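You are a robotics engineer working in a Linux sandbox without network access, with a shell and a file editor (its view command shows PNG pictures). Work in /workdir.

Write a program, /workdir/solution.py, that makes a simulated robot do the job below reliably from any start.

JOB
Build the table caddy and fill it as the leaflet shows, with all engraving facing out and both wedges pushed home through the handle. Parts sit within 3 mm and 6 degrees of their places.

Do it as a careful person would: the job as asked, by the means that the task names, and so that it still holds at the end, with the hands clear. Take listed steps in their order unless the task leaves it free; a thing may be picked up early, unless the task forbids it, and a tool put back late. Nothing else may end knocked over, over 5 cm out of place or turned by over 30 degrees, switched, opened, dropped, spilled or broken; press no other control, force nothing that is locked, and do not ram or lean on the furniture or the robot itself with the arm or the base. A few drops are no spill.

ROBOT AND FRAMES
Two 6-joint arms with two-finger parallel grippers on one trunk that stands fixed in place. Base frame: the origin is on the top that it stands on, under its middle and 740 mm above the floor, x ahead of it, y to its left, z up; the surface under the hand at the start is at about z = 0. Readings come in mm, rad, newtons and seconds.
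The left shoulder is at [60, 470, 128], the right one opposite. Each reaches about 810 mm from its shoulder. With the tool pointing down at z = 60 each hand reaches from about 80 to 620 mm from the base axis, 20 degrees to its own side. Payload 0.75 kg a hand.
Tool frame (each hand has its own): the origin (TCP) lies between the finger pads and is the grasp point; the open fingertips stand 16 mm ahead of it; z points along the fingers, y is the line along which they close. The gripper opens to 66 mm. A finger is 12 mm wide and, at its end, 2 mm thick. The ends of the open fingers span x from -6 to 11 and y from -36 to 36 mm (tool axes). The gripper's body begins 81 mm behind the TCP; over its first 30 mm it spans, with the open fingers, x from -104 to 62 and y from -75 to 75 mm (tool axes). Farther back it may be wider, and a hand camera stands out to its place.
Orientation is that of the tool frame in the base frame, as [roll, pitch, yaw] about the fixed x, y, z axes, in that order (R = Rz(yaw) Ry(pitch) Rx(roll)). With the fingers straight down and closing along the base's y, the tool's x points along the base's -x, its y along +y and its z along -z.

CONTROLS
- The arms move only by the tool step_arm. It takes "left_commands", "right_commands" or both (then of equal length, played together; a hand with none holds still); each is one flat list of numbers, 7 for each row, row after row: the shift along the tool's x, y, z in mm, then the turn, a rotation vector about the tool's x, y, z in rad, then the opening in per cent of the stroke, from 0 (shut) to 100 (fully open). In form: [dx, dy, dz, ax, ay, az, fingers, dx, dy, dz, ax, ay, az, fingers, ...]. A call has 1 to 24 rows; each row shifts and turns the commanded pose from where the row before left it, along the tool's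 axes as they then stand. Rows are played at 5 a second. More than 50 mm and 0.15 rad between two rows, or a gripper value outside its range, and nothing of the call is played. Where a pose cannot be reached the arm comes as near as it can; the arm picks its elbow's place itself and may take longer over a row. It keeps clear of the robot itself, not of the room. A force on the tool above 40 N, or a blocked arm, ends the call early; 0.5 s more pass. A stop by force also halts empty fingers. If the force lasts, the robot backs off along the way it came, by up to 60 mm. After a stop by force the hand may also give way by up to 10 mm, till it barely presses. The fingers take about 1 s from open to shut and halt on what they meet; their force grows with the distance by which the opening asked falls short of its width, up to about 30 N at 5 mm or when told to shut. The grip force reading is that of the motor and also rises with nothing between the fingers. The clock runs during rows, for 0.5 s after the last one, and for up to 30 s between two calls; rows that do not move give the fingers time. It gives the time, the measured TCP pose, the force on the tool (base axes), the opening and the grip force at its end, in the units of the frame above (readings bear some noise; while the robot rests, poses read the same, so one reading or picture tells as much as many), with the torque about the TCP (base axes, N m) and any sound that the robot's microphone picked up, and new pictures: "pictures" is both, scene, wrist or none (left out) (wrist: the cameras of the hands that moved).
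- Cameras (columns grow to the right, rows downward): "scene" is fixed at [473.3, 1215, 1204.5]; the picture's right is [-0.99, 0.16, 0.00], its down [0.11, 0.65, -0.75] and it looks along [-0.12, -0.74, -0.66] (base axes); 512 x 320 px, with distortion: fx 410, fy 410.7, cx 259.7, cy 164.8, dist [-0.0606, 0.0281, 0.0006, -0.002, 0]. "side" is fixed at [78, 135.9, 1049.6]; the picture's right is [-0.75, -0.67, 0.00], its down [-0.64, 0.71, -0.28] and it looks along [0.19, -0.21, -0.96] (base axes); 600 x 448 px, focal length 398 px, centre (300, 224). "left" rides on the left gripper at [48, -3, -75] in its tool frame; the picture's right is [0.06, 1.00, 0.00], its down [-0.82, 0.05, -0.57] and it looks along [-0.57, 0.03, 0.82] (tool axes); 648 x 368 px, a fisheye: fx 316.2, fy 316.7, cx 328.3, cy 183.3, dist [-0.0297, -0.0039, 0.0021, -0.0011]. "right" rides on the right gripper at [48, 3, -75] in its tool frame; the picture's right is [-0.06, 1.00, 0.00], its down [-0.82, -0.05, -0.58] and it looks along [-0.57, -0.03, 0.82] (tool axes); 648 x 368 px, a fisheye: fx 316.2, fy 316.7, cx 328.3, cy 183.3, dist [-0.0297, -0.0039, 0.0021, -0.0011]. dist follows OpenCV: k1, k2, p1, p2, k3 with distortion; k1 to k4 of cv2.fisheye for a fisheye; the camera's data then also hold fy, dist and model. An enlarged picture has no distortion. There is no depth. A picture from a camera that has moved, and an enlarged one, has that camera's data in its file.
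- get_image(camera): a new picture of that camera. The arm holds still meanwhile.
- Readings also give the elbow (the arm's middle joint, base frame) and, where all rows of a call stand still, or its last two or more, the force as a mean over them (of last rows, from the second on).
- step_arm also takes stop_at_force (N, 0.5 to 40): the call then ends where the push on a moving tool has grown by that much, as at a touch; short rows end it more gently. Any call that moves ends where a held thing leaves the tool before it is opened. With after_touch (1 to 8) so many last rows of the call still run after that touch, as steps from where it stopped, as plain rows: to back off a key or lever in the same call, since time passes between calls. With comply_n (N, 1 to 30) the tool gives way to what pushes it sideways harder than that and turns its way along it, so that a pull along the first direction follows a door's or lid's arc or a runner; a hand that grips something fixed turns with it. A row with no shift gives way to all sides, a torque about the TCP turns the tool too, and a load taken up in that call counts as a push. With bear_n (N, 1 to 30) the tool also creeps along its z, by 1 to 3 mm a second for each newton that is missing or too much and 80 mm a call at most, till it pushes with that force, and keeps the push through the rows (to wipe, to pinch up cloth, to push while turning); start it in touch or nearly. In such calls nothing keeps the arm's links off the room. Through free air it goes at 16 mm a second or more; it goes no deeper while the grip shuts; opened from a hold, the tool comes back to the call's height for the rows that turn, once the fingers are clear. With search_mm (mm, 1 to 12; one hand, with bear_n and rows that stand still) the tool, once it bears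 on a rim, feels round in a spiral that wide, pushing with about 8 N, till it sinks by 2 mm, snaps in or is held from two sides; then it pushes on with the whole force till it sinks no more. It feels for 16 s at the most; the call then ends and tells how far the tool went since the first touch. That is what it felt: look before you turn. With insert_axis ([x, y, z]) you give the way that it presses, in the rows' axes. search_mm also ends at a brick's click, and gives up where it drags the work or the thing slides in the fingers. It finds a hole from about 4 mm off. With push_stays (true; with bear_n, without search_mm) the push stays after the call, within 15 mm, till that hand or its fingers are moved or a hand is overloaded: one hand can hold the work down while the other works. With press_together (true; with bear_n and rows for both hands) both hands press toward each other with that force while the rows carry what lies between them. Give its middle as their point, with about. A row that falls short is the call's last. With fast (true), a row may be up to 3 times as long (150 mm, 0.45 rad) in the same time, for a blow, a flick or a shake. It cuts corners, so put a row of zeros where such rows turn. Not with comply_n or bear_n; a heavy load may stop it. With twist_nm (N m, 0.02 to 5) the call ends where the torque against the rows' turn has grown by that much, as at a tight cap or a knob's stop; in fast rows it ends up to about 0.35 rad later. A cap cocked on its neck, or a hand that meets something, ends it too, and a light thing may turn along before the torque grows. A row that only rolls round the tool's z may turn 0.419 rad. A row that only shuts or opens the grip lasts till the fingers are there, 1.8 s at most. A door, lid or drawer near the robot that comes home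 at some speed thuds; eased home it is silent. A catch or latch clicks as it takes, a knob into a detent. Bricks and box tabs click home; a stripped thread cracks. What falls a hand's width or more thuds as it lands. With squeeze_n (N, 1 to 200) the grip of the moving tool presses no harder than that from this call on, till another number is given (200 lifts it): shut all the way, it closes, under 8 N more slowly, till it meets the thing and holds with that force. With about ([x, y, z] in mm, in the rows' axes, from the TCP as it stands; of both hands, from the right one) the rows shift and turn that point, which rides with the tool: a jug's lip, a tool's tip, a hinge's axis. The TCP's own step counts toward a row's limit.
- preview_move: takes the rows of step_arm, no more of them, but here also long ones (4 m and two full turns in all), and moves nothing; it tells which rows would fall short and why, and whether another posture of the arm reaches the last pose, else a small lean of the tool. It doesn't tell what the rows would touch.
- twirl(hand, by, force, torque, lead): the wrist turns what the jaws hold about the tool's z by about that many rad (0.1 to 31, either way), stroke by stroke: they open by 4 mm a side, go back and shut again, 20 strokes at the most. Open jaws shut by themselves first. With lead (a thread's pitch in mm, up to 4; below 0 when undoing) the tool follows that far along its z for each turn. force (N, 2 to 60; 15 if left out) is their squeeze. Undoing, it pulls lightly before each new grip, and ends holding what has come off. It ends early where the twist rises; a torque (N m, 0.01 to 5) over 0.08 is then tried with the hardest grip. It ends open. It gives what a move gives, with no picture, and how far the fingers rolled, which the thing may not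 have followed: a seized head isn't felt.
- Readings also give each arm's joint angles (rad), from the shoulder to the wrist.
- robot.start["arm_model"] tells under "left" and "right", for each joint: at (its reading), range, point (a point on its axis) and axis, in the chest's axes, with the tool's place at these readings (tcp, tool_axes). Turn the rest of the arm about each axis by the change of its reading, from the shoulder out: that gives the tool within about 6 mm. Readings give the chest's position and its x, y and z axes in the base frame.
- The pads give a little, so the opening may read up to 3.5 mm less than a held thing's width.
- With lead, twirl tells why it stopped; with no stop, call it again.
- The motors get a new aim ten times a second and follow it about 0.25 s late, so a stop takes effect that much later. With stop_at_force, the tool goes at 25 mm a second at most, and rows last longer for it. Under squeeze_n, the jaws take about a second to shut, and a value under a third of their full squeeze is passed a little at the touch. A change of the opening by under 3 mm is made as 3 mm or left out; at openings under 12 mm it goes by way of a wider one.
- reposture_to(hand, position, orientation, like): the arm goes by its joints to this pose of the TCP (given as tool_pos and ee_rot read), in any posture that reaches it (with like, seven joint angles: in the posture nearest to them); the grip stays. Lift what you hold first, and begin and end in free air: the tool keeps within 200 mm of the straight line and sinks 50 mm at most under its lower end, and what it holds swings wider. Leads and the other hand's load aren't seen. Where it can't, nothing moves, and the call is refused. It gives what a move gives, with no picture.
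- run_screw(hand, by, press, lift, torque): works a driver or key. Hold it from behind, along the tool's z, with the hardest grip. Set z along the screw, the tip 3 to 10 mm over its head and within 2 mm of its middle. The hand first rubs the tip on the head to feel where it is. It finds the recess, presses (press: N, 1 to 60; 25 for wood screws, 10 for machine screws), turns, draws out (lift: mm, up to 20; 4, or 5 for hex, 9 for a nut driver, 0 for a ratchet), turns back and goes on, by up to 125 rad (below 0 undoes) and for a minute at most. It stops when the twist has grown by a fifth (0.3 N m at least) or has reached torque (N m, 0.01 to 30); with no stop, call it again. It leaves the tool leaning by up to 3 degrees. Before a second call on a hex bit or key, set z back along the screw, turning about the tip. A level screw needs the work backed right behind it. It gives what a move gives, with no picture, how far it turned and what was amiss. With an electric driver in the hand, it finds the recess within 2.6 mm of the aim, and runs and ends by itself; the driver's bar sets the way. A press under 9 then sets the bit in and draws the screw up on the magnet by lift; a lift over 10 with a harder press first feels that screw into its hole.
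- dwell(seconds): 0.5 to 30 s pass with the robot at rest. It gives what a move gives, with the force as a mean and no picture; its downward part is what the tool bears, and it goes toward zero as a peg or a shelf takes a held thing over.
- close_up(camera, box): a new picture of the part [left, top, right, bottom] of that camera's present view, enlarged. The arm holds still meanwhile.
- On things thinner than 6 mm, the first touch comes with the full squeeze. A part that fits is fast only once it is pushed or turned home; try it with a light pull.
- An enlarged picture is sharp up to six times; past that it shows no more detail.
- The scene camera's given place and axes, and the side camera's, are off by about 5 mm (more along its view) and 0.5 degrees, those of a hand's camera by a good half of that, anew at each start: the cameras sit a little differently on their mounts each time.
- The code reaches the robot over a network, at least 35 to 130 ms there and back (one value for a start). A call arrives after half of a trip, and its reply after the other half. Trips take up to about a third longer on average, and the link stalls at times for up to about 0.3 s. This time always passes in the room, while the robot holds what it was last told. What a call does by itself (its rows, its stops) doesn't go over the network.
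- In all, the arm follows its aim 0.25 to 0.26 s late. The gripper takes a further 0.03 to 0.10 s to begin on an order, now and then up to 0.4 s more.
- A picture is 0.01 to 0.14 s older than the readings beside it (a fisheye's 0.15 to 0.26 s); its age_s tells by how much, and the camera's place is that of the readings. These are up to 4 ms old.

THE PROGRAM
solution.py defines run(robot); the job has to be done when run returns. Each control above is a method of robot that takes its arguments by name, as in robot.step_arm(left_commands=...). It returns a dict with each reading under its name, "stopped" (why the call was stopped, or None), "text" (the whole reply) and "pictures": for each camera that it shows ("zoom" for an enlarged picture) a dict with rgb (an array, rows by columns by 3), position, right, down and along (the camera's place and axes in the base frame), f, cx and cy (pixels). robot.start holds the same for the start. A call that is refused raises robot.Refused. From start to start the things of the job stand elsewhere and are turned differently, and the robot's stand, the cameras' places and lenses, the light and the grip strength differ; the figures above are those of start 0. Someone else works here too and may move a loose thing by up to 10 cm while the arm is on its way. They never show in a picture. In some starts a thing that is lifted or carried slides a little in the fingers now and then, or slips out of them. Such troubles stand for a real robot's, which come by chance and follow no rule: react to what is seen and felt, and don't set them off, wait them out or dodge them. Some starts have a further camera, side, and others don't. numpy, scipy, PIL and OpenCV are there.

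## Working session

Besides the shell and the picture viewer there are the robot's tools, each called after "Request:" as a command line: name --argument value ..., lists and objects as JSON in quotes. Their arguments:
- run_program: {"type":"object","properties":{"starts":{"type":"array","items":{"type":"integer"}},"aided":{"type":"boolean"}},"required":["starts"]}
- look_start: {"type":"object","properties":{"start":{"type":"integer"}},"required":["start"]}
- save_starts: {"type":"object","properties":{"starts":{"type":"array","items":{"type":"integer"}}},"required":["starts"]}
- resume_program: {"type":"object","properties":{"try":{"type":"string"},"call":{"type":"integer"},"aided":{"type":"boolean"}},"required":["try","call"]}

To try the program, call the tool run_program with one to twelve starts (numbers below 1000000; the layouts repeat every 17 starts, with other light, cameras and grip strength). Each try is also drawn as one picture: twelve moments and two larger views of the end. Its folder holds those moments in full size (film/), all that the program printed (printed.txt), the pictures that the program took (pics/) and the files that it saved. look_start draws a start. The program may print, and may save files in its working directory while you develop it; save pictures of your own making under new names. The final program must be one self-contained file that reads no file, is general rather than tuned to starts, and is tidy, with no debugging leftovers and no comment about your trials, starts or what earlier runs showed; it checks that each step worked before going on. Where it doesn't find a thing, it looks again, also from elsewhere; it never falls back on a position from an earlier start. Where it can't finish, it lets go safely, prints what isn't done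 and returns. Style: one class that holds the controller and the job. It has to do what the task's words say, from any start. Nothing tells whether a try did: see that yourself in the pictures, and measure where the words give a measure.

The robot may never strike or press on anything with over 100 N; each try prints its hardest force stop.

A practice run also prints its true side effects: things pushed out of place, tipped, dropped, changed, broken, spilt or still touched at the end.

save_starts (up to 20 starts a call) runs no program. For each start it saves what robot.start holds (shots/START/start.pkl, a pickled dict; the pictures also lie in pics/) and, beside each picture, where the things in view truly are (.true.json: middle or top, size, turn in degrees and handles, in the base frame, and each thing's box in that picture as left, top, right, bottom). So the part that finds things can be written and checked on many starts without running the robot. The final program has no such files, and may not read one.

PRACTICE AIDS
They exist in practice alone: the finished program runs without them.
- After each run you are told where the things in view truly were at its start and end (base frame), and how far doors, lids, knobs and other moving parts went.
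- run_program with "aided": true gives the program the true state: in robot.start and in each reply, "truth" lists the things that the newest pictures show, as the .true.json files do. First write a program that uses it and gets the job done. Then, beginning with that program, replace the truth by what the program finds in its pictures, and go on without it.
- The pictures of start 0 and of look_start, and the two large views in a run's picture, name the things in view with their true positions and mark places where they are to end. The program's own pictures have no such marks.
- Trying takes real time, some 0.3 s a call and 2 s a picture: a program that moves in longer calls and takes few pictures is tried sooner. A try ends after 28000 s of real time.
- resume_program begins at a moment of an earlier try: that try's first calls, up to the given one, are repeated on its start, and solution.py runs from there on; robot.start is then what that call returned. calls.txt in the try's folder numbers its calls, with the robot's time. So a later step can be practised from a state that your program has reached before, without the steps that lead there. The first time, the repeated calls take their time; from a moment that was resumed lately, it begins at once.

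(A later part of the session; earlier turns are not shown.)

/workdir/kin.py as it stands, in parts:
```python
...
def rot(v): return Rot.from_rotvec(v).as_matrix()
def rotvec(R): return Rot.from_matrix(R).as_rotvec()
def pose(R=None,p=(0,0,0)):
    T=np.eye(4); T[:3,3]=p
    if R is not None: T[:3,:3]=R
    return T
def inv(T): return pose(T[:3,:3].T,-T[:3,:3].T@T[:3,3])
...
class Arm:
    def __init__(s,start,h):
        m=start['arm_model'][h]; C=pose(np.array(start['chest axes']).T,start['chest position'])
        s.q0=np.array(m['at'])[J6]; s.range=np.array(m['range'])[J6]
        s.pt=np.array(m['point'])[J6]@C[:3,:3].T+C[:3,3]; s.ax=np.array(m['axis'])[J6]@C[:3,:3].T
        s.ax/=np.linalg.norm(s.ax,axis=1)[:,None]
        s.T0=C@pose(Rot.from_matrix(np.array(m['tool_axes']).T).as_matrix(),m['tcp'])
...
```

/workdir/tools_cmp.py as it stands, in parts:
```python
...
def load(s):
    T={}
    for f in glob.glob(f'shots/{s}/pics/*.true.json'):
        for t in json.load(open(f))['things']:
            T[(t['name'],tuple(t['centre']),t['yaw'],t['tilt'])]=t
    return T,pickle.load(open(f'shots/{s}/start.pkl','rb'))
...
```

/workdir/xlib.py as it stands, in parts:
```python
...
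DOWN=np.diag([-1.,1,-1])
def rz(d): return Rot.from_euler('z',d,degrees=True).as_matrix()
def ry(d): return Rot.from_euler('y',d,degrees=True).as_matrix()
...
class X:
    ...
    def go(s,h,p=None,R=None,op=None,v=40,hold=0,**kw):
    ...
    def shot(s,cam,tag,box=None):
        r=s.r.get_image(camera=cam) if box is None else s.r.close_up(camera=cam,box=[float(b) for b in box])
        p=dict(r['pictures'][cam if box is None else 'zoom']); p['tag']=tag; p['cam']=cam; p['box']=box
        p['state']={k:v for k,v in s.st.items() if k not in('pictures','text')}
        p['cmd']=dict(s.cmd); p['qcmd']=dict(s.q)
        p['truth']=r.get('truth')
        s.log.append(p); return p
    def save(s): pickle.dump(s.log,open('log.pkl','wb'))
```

View /workdir/v/a.png

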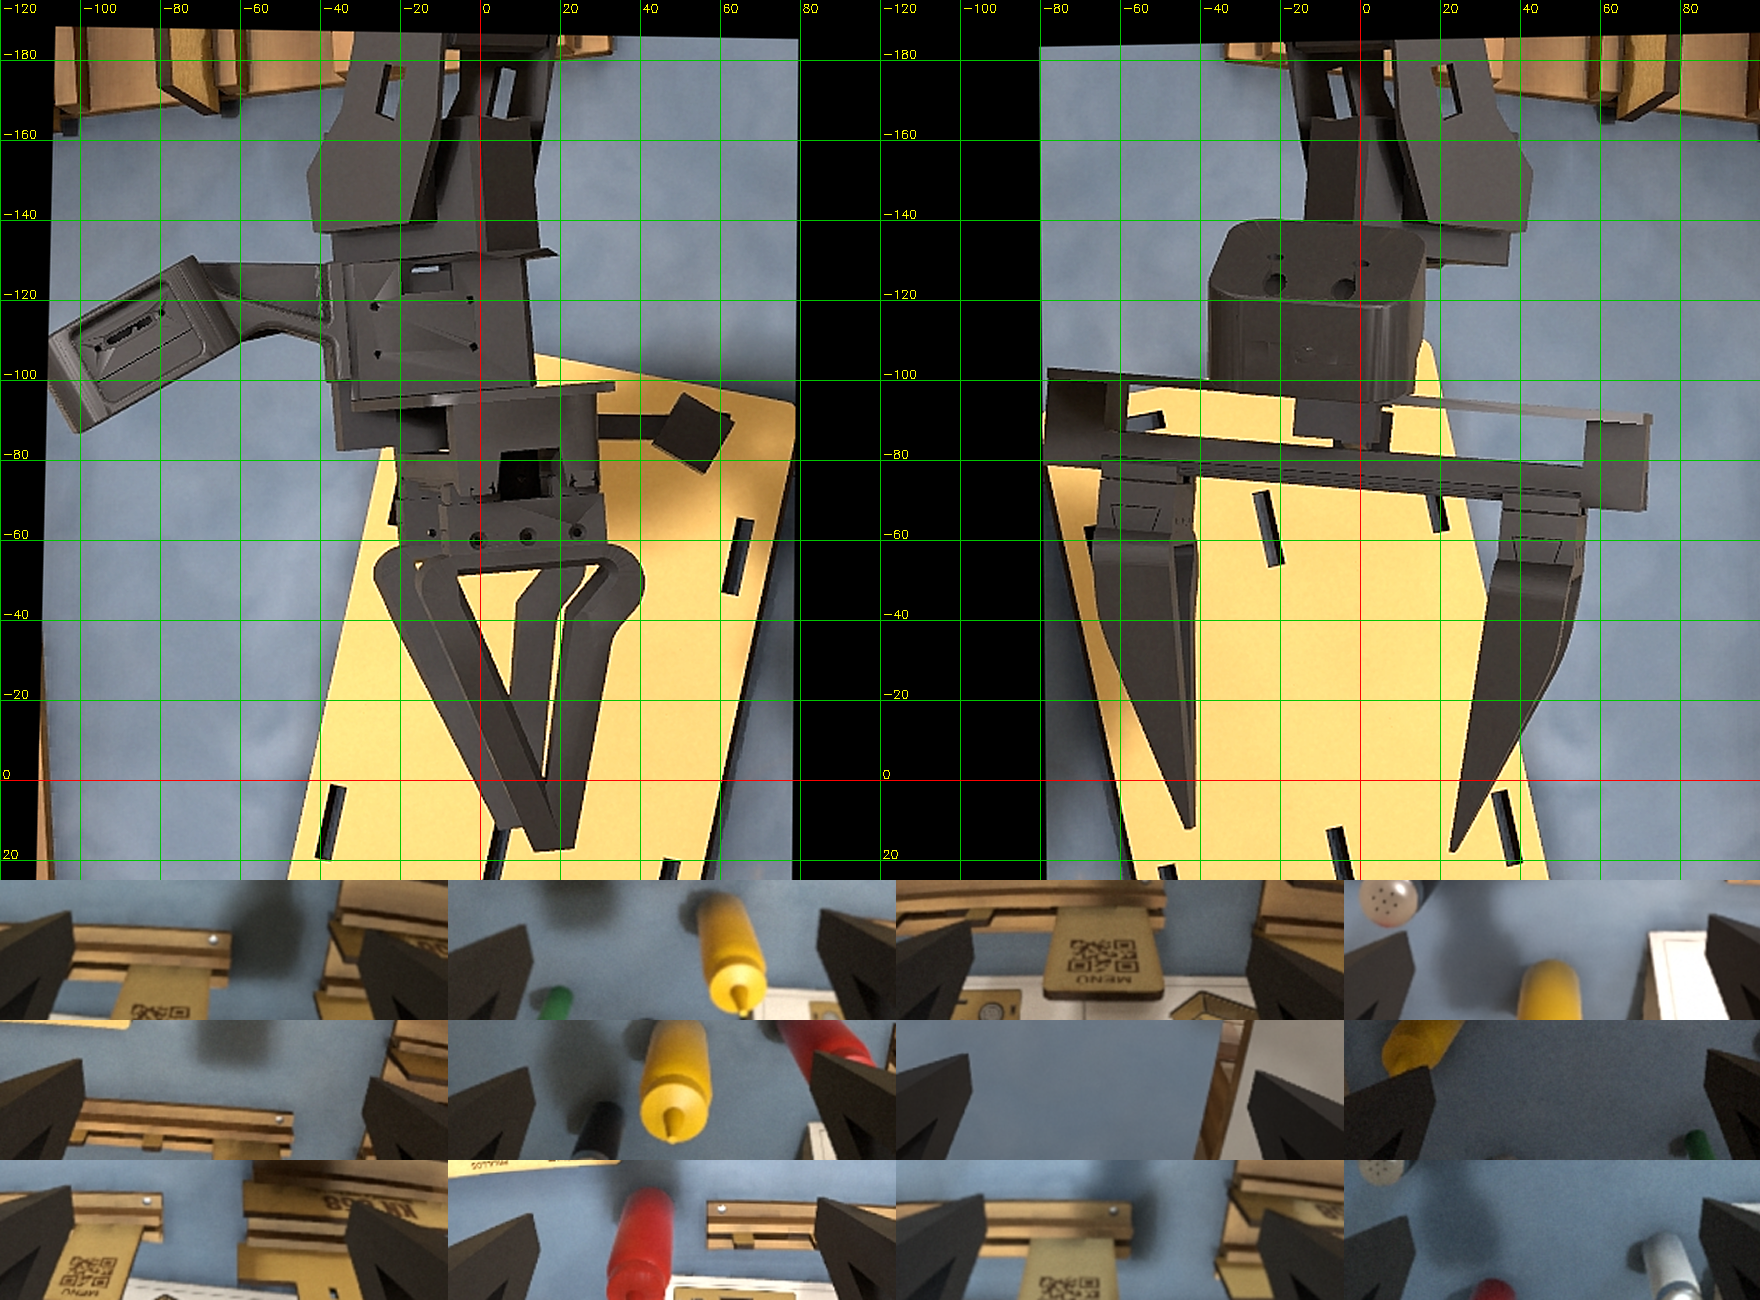

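```bash
cd /workdir
cat > solution.py <<'E'
import sys,os
sys.path.insert(0,'/workdir')
from xlib import *
def run(robot):
  x=X(robot); x.quiet=True
  rng=np.random.default_rng(1)
  T={t['name']:t for t in robot.start['truth']}
  print(T.get('caddy base'),T.get('caddy deck'))
  try:
    x.go('right',[300,-400,300],DOWN)
    x.go('left',[300,520,200],DOWN)
    for h in ('left','right'):
      if h=='right': x.go('left',[300,400,300],DOWN); x.go('right',[130,-150,230],rz(60)@DOWN)
      for op in (100,60,35,10):
        x.go(h,op=op,hold=4); x.shot(h,f'f{h}{op}'); x.shot(h,f'z{h}{op}',[150,60,500,300])
      x.go(h,op=100)
      sg=1 if h=='left' else -1
      c=np.array((T['caddy base'] if sg>0 else T['caddy deck'])['centre'],float)
      sh=np.array([60,470*sg,0]); az=np.degrees(np.arctan2(*(c-sh)[1::-1]))
      x.go(h,[250,250*sg,300],rz(az)@DOWN)
      k=0
      for tilt,yaw,d in ((20,0,200),(10,0,170),(10,0,171),(0,0,160),(10,40,170),(10,80,170),(10,130,170),(10,40,170),(10,-40,170),(10,-90,170),(10,-130,170),(10,-40,170),(30,0,200),(45,0,220),(30,0,200),(10,0,170)):
        R=rz(az)@ry(-tilt)@rz(yaw)@DOWN
        p=c-d*R[:,2]+R[:,0]*15
        try: x.go(h,p,R,hold=1)
        except RuntimeError as e: print('skip',tilt,yaw); continue
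        x.shot(h,f'v{h}{k}'); k+=1
      x.go(h,[250,250*sg,300],rz(az)@DOWN)
  finally:
    x.save()
E
```

```text
(no output)
```

Request:
run_program --starts '[1,4,24,28]' --aided true

```text
start 1: the program ran to its end; ended at 106 s after 98 calls; force stops 0; side effects: none; picture: runs/009_start1/film.png
truly, at the start (base frame, mm): caddy base middle [211.0, 57.0, 5.0], turned -91.0 degrees; caddy end wall middle [190.0, 295.0, 40.0], turned -90.0 degrees; engraved caddy wall middle [300.0, 295.0, 37.0], turned -90.0 degrees; caddy end wall middle [245.0, 295.0, 40.0], turned -90.0 degrees; engraved caddy wall middle [355.0, 295.0, 37.0], turned -90.0 degrees; caddy handle middle [410.0, 295.0, 75.0], turned -90.0 degrees; ketchup bottle middle [502.0, -330.0, 73.0], turned -72.0 degrees; mustard bottle middle [496.0, -191.0, 73.0], turned 78.0 degrees; salt shaker middle [458.0, -467.0, 44.0], turned -108.0 degrees; pepper shaker middle [393.0, -265.0, 44.0], turned -115.0 degrees; toothpick dispenser middle [105.0, -142.0, 44.0], turned -102.0 degrees; caddy deck middle [265.0, -240.0, 23.0], turned -90.0 degrees; caddy wedge middle [395.0, 13.0, 24.0], turned -90.0 degrees; caddy wedge middle [395.0, -52.0, 24.0], turned -90.0 degrees; menu plaque middle [395.0, 100.0, 64.0], turned -90.0 degrees; caddy leaflet middle [549.0, 89.0, 133.0], turned -90.0 degrees
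truly, at the end (base frame, mm): caddy base middle [211.0, 57.0, 5.0], turned -91.0 degrees; caddy end wall middle [190.0, 295.0, 40.0], turned -90.0 degrees; engraved caddy wall middle [300.0, 295.0, 37.0], turned -90.0 degrees; caddy end wall middle [245.0, 295.0, 40.0], turned -90.0 degrees; engraved caddy wall middle [355.0, 295.0, 37.0], turned -90.0 degrees; caddy handle middle [410.0, 295.0, 75.0], turned -90.0 degrees; ketchup bottle middle [502.0, -330.0, 73.0], turned -72.0 degrees; mustard bottle middle [496.0, -191.0, 73.0], turned 78.0 degrees; salt shaker middle [458.0, -467.0, 44.0], turned -108.0 degrees; pepper shaker middle [393.0, -265.0, 44.0], turned -115.0 degrees; toothpick dispenser middle [105.0, -142.0, 44.0], turned -102.0 degrees; caddy deck middle [265.0, -240.0, 23.0], turned -90.0 degrees; caddy wedge middle [395.0, 13.0, 24.0], turned -90.0 degrees; caddy wedge middle [395.0, -52.0, 24.0], turned -90.0 degrees; menu plaque middle [395.0, 100.0, 64.0], turned -90.0 degrees
{'name': 'caddy base', 'centre': [211.0, 57.0, 5.0], 'size': [212.0, 132.0, 10.0], 'yaw': -91.0, 'tilt': 0, 'foot_top_z': [0.0, 11.0]} {'name': 'caddy deck', 'centre': [265.0, -240.0, 23.0], 'size': [212.0, 132.0, 6.0], 'yaw': -90.0, 'tilt': 0, 'foot_top_z': [20.0, 26.0]}
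STOPPED stopped in row 4 (right hand): the arm was blocked (upper arm on something outside); the commanded pose is now the measured one
STOPPED stopped in row 1 (right hand): the arm was blocked (upper arm on something outside); the commanded pose is now the measured one
STOPPED stopped in row 12 (right hand): the arm was blocked (upper arm on something outside); the commanded pose is now the measured one
STOPPED stopped in row 3 (right hand): the arm was blocked (upper arm on something outside); the commanded pose is now the measured one
STOPPED stopped in row 3 (right hand): the arm was blocked (upper arm on something outside); the commanded pose is now the measured one
STOPPED stopped in row 3 (right hand): the arm was blocked (upper arm on something outside); the commanded pose is now the measured one

start 4: the program ran to its end; ended at 107 s after 98 calls; force stops 0; side effects: none; picture: runs/009_start4/film.png
truly, at the start (base frame, mm): caddy base middle [196.0, 42.0, 5.0], turned -44.0 degrees; caddy end wall middle [240.0, 245.0, 40.0], turned -90.0 degrees; engraved caddy wall middle [350.0, 245.0, 37.0], turned -90.0 degrees; caddy end wall middle [295.0, 245.0, 40.0], turned -90.0 degrees; engraved caddy wall middle [405.0, 245.0, 37.0], turned -90.0 degrees; caddy handle middle [460.0, 245.0, 75.0], turned -90.0 degrees; ketchup bottle middle [431.0, -167.0, 73.0], turned 90.0 degrees; mustard bottle middle [441.0, -569.0, 73.0], turned -69.0 degrees; salt shaker middle [469.0, -442.0, 44.0], turned 102.0 degrees; pepper shaker middle [592.0, -287.0, 44.0], turned 18.0 degrees; toothpick dispenser middle [239.0, -550.0, 44.0], turned -49.0 degrees; caddy deck middle [315.0, -290.0, 23.0], turned -90.0 degrees; caddy wedge middle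 [445.0, -37.0, 24.0], turned -90.0 degrees; caddy wedge middle [445.0, -102.0, 24.0], turned -90.0 degrees; menu plaque middle [445.0, 50.0, 64.0], turned -90.0 degrees; caddy leaflet middle [601.0, 2.0, 133.0], turned -94.0 degrees
truly, at the end (base frame, mm): caddy base middle [196.0, 42.0, 5.0], turned -44.0 degrees; caddy end wall middle [240.0, 245.0, 40.0], turned -90.0 degrees; engraved caddy wall middle [350.0, 245.0, 37.0], turned -90.0 degrees; caddy end wall middle [295.0, 245.0, 40.0], turned -90.0 degrees; engraved caddy wall middle [405.0, 245.0, 37.0], turned -90.0 degrees; caddy handle middle [460.0, 245.0, 75.0], turned -90.0 degrees; ketchup bottle middle [431.0, -167.0, 73.0], turned 90.0 degrees; mustard bottle middle [441.0, -569.0, 73.0], turned -69.0 degrees; salt shaker middle [469.0, -442.0, 44.0], turned 102.0 degrees; pepper shaker middle [592.0, -287.0, 44.0], turned 18.0 degrees; toothpick dispenser middle [239.0, -550.0, 44.0], turned -49.0 degrees; caddy deck middle [315.0, -290.0, 23.0], turned -90.0 degrees; caddy wedge middle [445.0, -37.0, 24.0], turned -90.0 degrees; caddy wedge middle [445.0, -102.0, 24.0], turned -90.0 degrees; menu plaque middle [445.0, 50.0, 64.0], turned -90.0 degrees
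{'name': 'caddy base', 'centre': [196.0, 42.0, 5.0], 'size': [212.0, 132.0, 10.0], 'yaw': -44.0, 'tilt': 0, 'foot_top_z': [0.0, 11.0]} {'name': 'caddy deck', 'centre': [315.0, -290.0, 23.0], 'size': [212.0, 132.0, 6.0], 'yaw': -90.0, 'tilt': 0, 'foot_top_z': [20.0, 26.0]}
STOPPED stopped in row 7 (right hand): the arm was blocked (upper arm on something outside); the commanded pose is now the measured one
STOPPED stopped in row 2 (right hand): the arm was blocked (upper arm on something outside); the commanded pose is now the measured one
STOPPED stopped in row 3 (right hand): the arm was blocked; the commanded pose is now the measured one

start 24: the program ran to its end; ended at 105 s after 98 calls; force stops 0; side effects: none; picture: runs/009_start24/film.png
truly, at the start (base frame, mm): caddy base middle [195.0, 27.0, 5.0], turned -22.0 degrees; caddy end wall middle [240.0, 295.0, 40.0], turned -90.0 degrees; engraved caddy wall middle [350.0, 295.0, 37.0], turned -90.0 degrees; caddy end wall middle [295.0, 295.0, 40.0], turned -90.0 degrees; engraved caddy wall middle [405.0, 295.0, 37.0], turned -90.0 degrees; caddy handle middle [460.0, 295.0, 75.0], turned -90.0 degrees; ketchup bottle middle [631.0, -218.0, 73.0], turned 4.0 degrees; mustard bottle middle [393.0, -60.0, 73.0], turned 88.0 degrees; salt shaker middle [488.0, -155.0, 44.0], turned -13.0 degrees; pepper shaker middle [195.0, -203.0, 44.0], turned -85.0 degrees; toothpick dispenser middle [413.0, -338.0, 44.0], turned -73.0 degrees; caddy deck middle [315.0, -240.0, 23.0], turned -90.0 degrees; caddy wedge middle [445.0, 13.0, 24.0], turned -90.0 degrees; menu plaque middle [445.0, 100.0, 64.0], turned -90.0 degrees; caddy leaflet middle [604.0, 106.0, 133.0], turned -92.0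 degrees
truly, at the end (base frame, mm): caddy base middle [195.0, 27.0, 5.0], turned -22.0 degrees; caddy end wall middle [240.0, 295.0, 40.0], turned -90.0 degrees; engraved caddy wall middle [350.0, 295.0, 37.0], turned -90.0 degrees; caddy end wall middle [295.0, 295.0, 40.0], turned -90.0 degrees; engraved caddy wall middle [405.0, 295.0, 37.0], turned -90.0 degrees; caddy handle middle [460.0, 295.0, 75.0], turned -90.0 degrees; ketchup bottle middle [631.0, -218.0, 73.0], turned 4.0 degrees; mustard bottle middle [393.0, -60.0, 73.0], turned 88.0 degrees; salt shaker middle [488.0, -155.0, 44.0], turned -13.0 degrees; pepper shaker middle [195.0, -203.0, 44.0], turned -85.0 degrees; toothpick dispenser middle [413.0, -338.0, 44.0], turned -73.0 degrees; caddy deck middle [315.0, -240.0, 23.0], turned -90.0 degrees; caddy wedge middle [445.0, -52.0, 24.0], turned -90.0 degrees; menu plaque middle [445.0, 100.0, 64.0], turned -90.0 degrees
{'name': 'caddy base', 'centre': [195.0, 27.0, 5.0], 'size': [212.0, 132.0, 10.0], 'yaw': -22.0, 'tilt': 0, 'foot_top_z': [0.0, 11.0]} {'name': 'caddy deck', 'centre': [315.0, -240.0, 23.0], 'size': [212.0, 132.0, 6.0], 'yaw': -90.0, 'tilt': 0, 'foot_top_z': [20.0, 26.0]}
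STOPPED stopped in row 4 (right hand): the arm was blocked (upper arm on something outside); the commanded pose is now the measured one
STOPPED stopped in row 5 (right hand): the arm was blocked (upper arm on something outside); the commanded pose is now the measured one
STOPPED stopped in row 3 (right hand): the arm was blocked (upper arm on something outside); the commanded pose is now the measured one
STOPPED stopped in row 3 (right hand): the arm was blocked (upper arm on something outside); the commanded pose is now the measured one

start 28: the program ran to its end; ended at 102 s after 98 calls; force stops 0; side effects: none; picture: runs/009_start28/film.png
truly, at the start (base frame, mm): caddy base middle [209.0, 40.0, 5.0], turned -124.0 degrees; caddy end wall middle [190.0, 295.0, 40.0], turned -90.0 degrees; engraved caddy wall middle [300.0, 295.0, 37.0], turned -90.0 degrees; caddy end wall middle [245.0, 295.0, 40.0], turned -90.0 degrees; engraved caddy wall middle [355.0, 295.0, 37.0], turned -90.0 degrees; caddy handle middle [410.0, 295.0, 75.0], turned -90.0 degrees; ketchup bottle middle [608.0, -355.0, 73.0], turned 85.0 degrees; mustard bottle middle [375.0, -220.0, 73.0], turned -106.0 degrees; salt shaker middle [338.0, -500.0, 44.0], turned -126.0 degrees; pepper shaker middle [543.0, -396.0, 44.0], turned 22.0 degrees; toothpick dispenser middle [434.0, -397.0, 44.0], turned 73.0 degrees; caddy deck middle [265.0, -240.0, 23.0], turned -90.0 degrees; caddy wedge middle [395.0, 13.0, 24.0], turned -90.0 degrees; caddy wedge middle [395.0, -52.0, 24.0], turned -90.0 degrees; menu plaque middle [395.0, 100.0, 64.0], turned -90.0 degrees; caddy leaflet middle [540.0, 74.0, 133.0], turned -94.0 degrees
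truly, at the end (base frame, mm): caddy base middle [209.0, 40.0, 5.0], turned -124.0 degrees; caddy end wall middle [190.0, 295.0, 40.0], turned -90.0 degrees; engraved caddy wall middle [300.0, 295.0, 37.0], turned -90.0 degrees; caddy end wall middle [245.0, 295.0, 40.0], turned -90.0 degrees; engraved caddy wall middle [355.0, 295.0, 37.0], turned -90.0 degrees; caddy handle middle [410.0, 295.0, 75.0], turned -90.0 degrees; ketchup bottle middle [608.0, -355.0, 73.0], turned 85.0 degrees; mustard bottle middle [375.0, -220.0, 73.0], turned -106.0 degrees; salt shaker middle [338.0, -500.0, 44.0], turned -126.0 degrees; pepper shaker middle [543.0, -396.0, 44.0], turned 22.0 degrees; toothpick dispenser middle [434.0, -397.0, 44.0], turned 73.0 degrees; caddy deck middle [265.0, -240.0, 23.0], turned -90.0 degrees; caddy wedge middle [395.0, 13.0, 24.0], turned -90.0 degrees; caddy wedge middle [395.0, -52.0, 24.0], turned -90.0 degrees; menu plaque middle [395.0, 100.0, 64.0], turned -90.0 degrees
{'name': 'caddy base', 'centre': [209.0, 40.0, 5.0], 'size': [212.0, 132.0, 10.0], 'yaw': -124.0, 'tilt': 0, 'foot_top_z': [0.0, 11.0]} {'name': 'caddy deck', 'centre': [265.0, -240.0, 23.0], 'size': [212.0, 132.0, 6.0], 'yaw': -90.0, 'tilt': 0, 'foot_top_z': [20.0, 26.0]}
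STOPPED stopped in row 4 (right hand): the arm was blocked (upper arm on something outside); the commanded pose is now the measured one
STOPPED stopped in row 3 (right hand): the arm was blocked (upper arm on something outside); the commanded pose is now the measured one
STOPPED stopped in row 3 (right hand): the arm was blocked (upper arm on something outside); the commanded pose is now the measured one
STOPPED stopped in row 3 (right hand): the arm was blocked (upper arm on something outside); the commanded pose is now the measured one
```

```bash
cd /workdir; python3 - <<'E'
import pickle,numpy as np
for s in (1,4,24,28):
    L=pickle.load(open(f'runs/009_start{s}/log.pkl','rb'))
    print(s,[(p['tag'],p['state']['right_elbow'],p['state']['right_joint angles'][:2]) for p in L if p['state']['stopped'] and p['tag'][0]!='z'], min(p['state']['right_elbow'][1] for p in L))
E
cat > vis.py <<'E'
import numpy as np, cv2
from kin import *

def skew(v): return np.array([[0,-v[2],v[1]],[v[2],0,-v[0]],[-v[1],v[0],0.]])
def apply(T,P): return P@T[:3,:3].T+T[:3,3]
def bump(T,d): return T@pose(rot(d[3:]),d[:3])
def gap(A,B):
    D=inv(A)@B; return np.r_[D[:3,3],rotvec(D[:3,:3])]
def adjoint(T):
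    R=T[:3,:3]; return np.block([[R,skew(T[:3,3])@R],[np.zeros((3,3)),R]])

def arc(x,y,r,a,b,n=7):
    t=np.radians(np.linspace(a,b,n)); return list(zip(x+r*np.cos(t),y+r*np.sin(t)))
def slot(x,y,w,h): return [(x-w/2,y-h/2),(x+w/2,y-h/2),(x+w/2,y+h/2),(x-w/2,y+h/2)]
def hole(x,y,d): return arc(x,y,d/2,0,350,36)
def board(w,h,r): return arc(w-r,h-r,r,0,90)+arc(r-w,h-r,r,90,180)+arc(r-w,r-h,r,180,270)+arc(w-r,r-h,r,270,360)
def mirrored(half): return half+[(-x,y) for x,y in half[::-1]]
def tab(x,w,y,h):
    s=np.sign(h); return [(x+s*w/2,y),(x+s*w/2,y+h-2*s),(x+s*(w/2-1.1),y+h),(x-s*(w/2-1.1),y+h),(x-s*w/2,y+h-2*s),(x-s*w/2,y)]

THICK=5.7
class Plate:
    def __init__(s,outline,holes=(),step=2.5):
        loops=[np.array(outline,float)]+[np.array(h,float)[::-1] for h in holes]
        s.lo=loops[0].min(0)-5; s.hi=loops[0].max(0)+5
        m=np.zeros(((s.hi-s.lo)*2).astype(int)[::-1]+1,np.uint8)
        cv2.fillPoly(m,[np.round((l-s.lo)*32).astype(np.int32) for l in loops],1,shift=4)
        s.depth=(cv2.distanceTransform(m,cv2.DIST_L2,3)-cv2.distanceTransform(1-m,cv2.DIST_L2,3))/2
        P,N,I=[],[],[]
        for k,l in enumerate(loops):
            for a,b in zip(l,np.roll(l,-1,0)):
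                L=np.linalg.norm(b-a)
                if L<1.2: continue
                n=max(1,int(L/step)); t=(np.arange(n)+.5)/n
                P+=list(a+t[:,None]*(b-a)); N+=[np.array([b[1]-a[1],a[0]-b[0]])/L]*n; I+=[(k,*a,*b)]*n
        s.P,s.N,s.I=np.array(P),np.array(N),np.array(I)
    def inside(s,xy):
        ij=np.round((xy-s.lo)*2).astype(int); ij=np.clip(ij,0,np.array(s.depth.shape[::-1])-1)
        return s.depth[ij[:,1],ij[:,0]]
    def hides(s,eye,P,margin):
        out=np.zeros(len(P),bool)
        for z in (-THICK/2,0,THICK/2):
            d=P-eye; t=(z-eye[2])/np.where(np.abs(d[:,2])<1e-9,1e-9,d[:,2])
            out|=(t>0)&(t<1-0.5/np.linalg.norm(d,axis=1))&(s.inside(eye[:2]+t[:,None]*d[:,:2])>-margin)
        return out
    def edges(s,eye):
        side=np.sign(eye[2])*THICK/2; n=len(s.P)
        N=np.c_[s.N,np.zeros(n)]; T=np.c_[-s.N[:,1],s.N[:,0],np.zeros(n)]
        face=np.c_[s.P,np.full(n,side)]; back=np.c_[s.P,np.full(n,-side)]
        seen=np.einsum('ij,ij->i',eye-back,N)>0
        t=(side-eye[2])/(back[:,2]-eye[2])
        seen&=s.inside(eye[:2]+t[:,None]*(back[:,:2]-eye[:2]))<-0.6
        return face,back,N,T,seen

BASE=Plate(board(106,66,5),[slot(x,y,24.5,6.15) for x in(-55,55) for y in(-56,0,56)]+[slot(x,y,6.15,18.5) for x in(-96,96) for y in(-35,35)])
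DECK=Plate(board(106,66,5),[slot(x,y,6.3,14.7) for x in(-96,96) for y in(-35,35)]+[slot(0,0,100.4,6.4),slot(0,-47,56.5,6.7)]+[hole(x,-28,36.3) for x in(-66,66)]+[hole(x,28.5,44.3) for x in(-66,66)]+[hole(0,37,29)])
HANDLE=Plate(mirrored(tab(55,24,0,-8)+[(92.6,0),(92.6,50),(50,50)]+arc(36,109,14,0,90)+[(37,123),(36,125)]),[arc(25,96,11,-90,90,9)+arc(-25,96,11,90,270,9)]+[slot(x,62.5,6.3,13.6) for x in(-24,24)])
LONG=Plate(mirrored(tab(55,24,0,-8)+[(92.6,0),(92.6,50)]))
END=Plate(mirrored(tab(35,18,0,-8)+[(58.85,0),(58.85,50)]+tab(35,14,50,6)))

class View:
    def __init__(s,pic):
        s.rgb=pic['rgb']; s.model=pic.get('model'); s.k=pic.get('dist')
        s.f=np.array([pic['f'],pic.get('fy',pic['f'])]); s.c=np.array([pic['cx'],pic['cy']])
        s.read=pose(Rot.from_matrix(np.array([pic['right'],pic['down'],pic['along']]).T).as_matrix(),pic['position'])
        f=s.rgb.astype(np.float32)
        s.wood=cv2.GaussianBlur(f[...,0]-0.6*f[...,2],(0,0),0.7); s.light=cv2.GaussianBlur(f.mean(2),(0,0),0.7)
    def project(s,P):
        x,y,z=P[...,0],P[...,1],P[...,2]
        if s.model=='fisheye':
            r=np.hypot(x,y)+1e-9; t=np.arctan2(r,z); t2=t*t; k=s.k
            g=t*(1+t2*(k[0]+t2*(k[1]+t2*(k[2]+t2*k[3]))))/r; u,v=x*g,y*g
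        else:
            z=np.maximum(z,1e-3); u,v=x/z,y/z
            if s.model=='radial':
                k=s.k; r2=np.minimum(u*u+v*v,4); g=1+r2*(k[0]+r2*(k[1]+r2*k[4]))
                u,v=u*g+2*k[2]*u*v+k[3]*(r2+2*u*u),v*g+k[2]*(r2+2*v*v)+2*k[3]*u*v
        return np.stack([u,v],-1)*s.f+s.c+OFF
    def slope(s,P):
        p=s.project(P); return p,np.stack([(s.project(P+d)-p)*100 for d in np.eye(3)*.01],-1)
OFF=0.0
def sample(img,p):
    sh=p.shape[:-1]; p=p.reshape(-1,sh[-1],2).astype(np.float32)
    return cv2.remap(img,p[...,0],p[...,1],cv2.INTER_LINEAR,borderMode=cv2.BORDER_REPLICATE).reshape(sh)
E
```

```text
1 [('vright0', [20.8, -515.1, 428.0], [0.855, -0.391]), ('vright2', [20.8, -515.1, 428.0], [0.855, -0.389]), ('vright8', [17.0, -515.1, 428.0], [0.799, -0.4]), ('vright12', [24.0, -515.0, 427.9], [0.887, -0.386]), ('vright13', [24.0, -515.0, 427.9], [0.887, -0.386]), ('vright14', [24.0, -515.0, 427.9], [0.887, -0.386])] -515.1
4 [('vright12', [-64.1, -568.0, 390.0], [0.67, -0.738]), ('vright13', [-64.1, -568.0, 390.0], [0.67, -0.738]), ('vright14', [-67.0, -567.8, 388.9], [0.658, -0.747])] -568.0
24 [('vright0', [7.1, -521.8, 425.0], [0.777, -0.442]), ('vright12', [7.9, -522.0, 424.9], [0.789, -0.44]), ('vright13', [8.1, -523.2, 425.1], [0.789, -0.44]), ('vright14', [8.1, -523.2, 425.1], [0.789, -0.44])] -523.2
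28 [('vright0', [16.8, -519.0, 427.2], [0.853, -0.41]), ('vright12', [20.0, -518.9, 427.0], [0.887, -0.405]), ('vright13', [20.0, -518.9, 427.0], [0.887, -0.405]), ('vright14', [20.0, -518.9, 427.0], [0.887, -0.405])] -519.1
```

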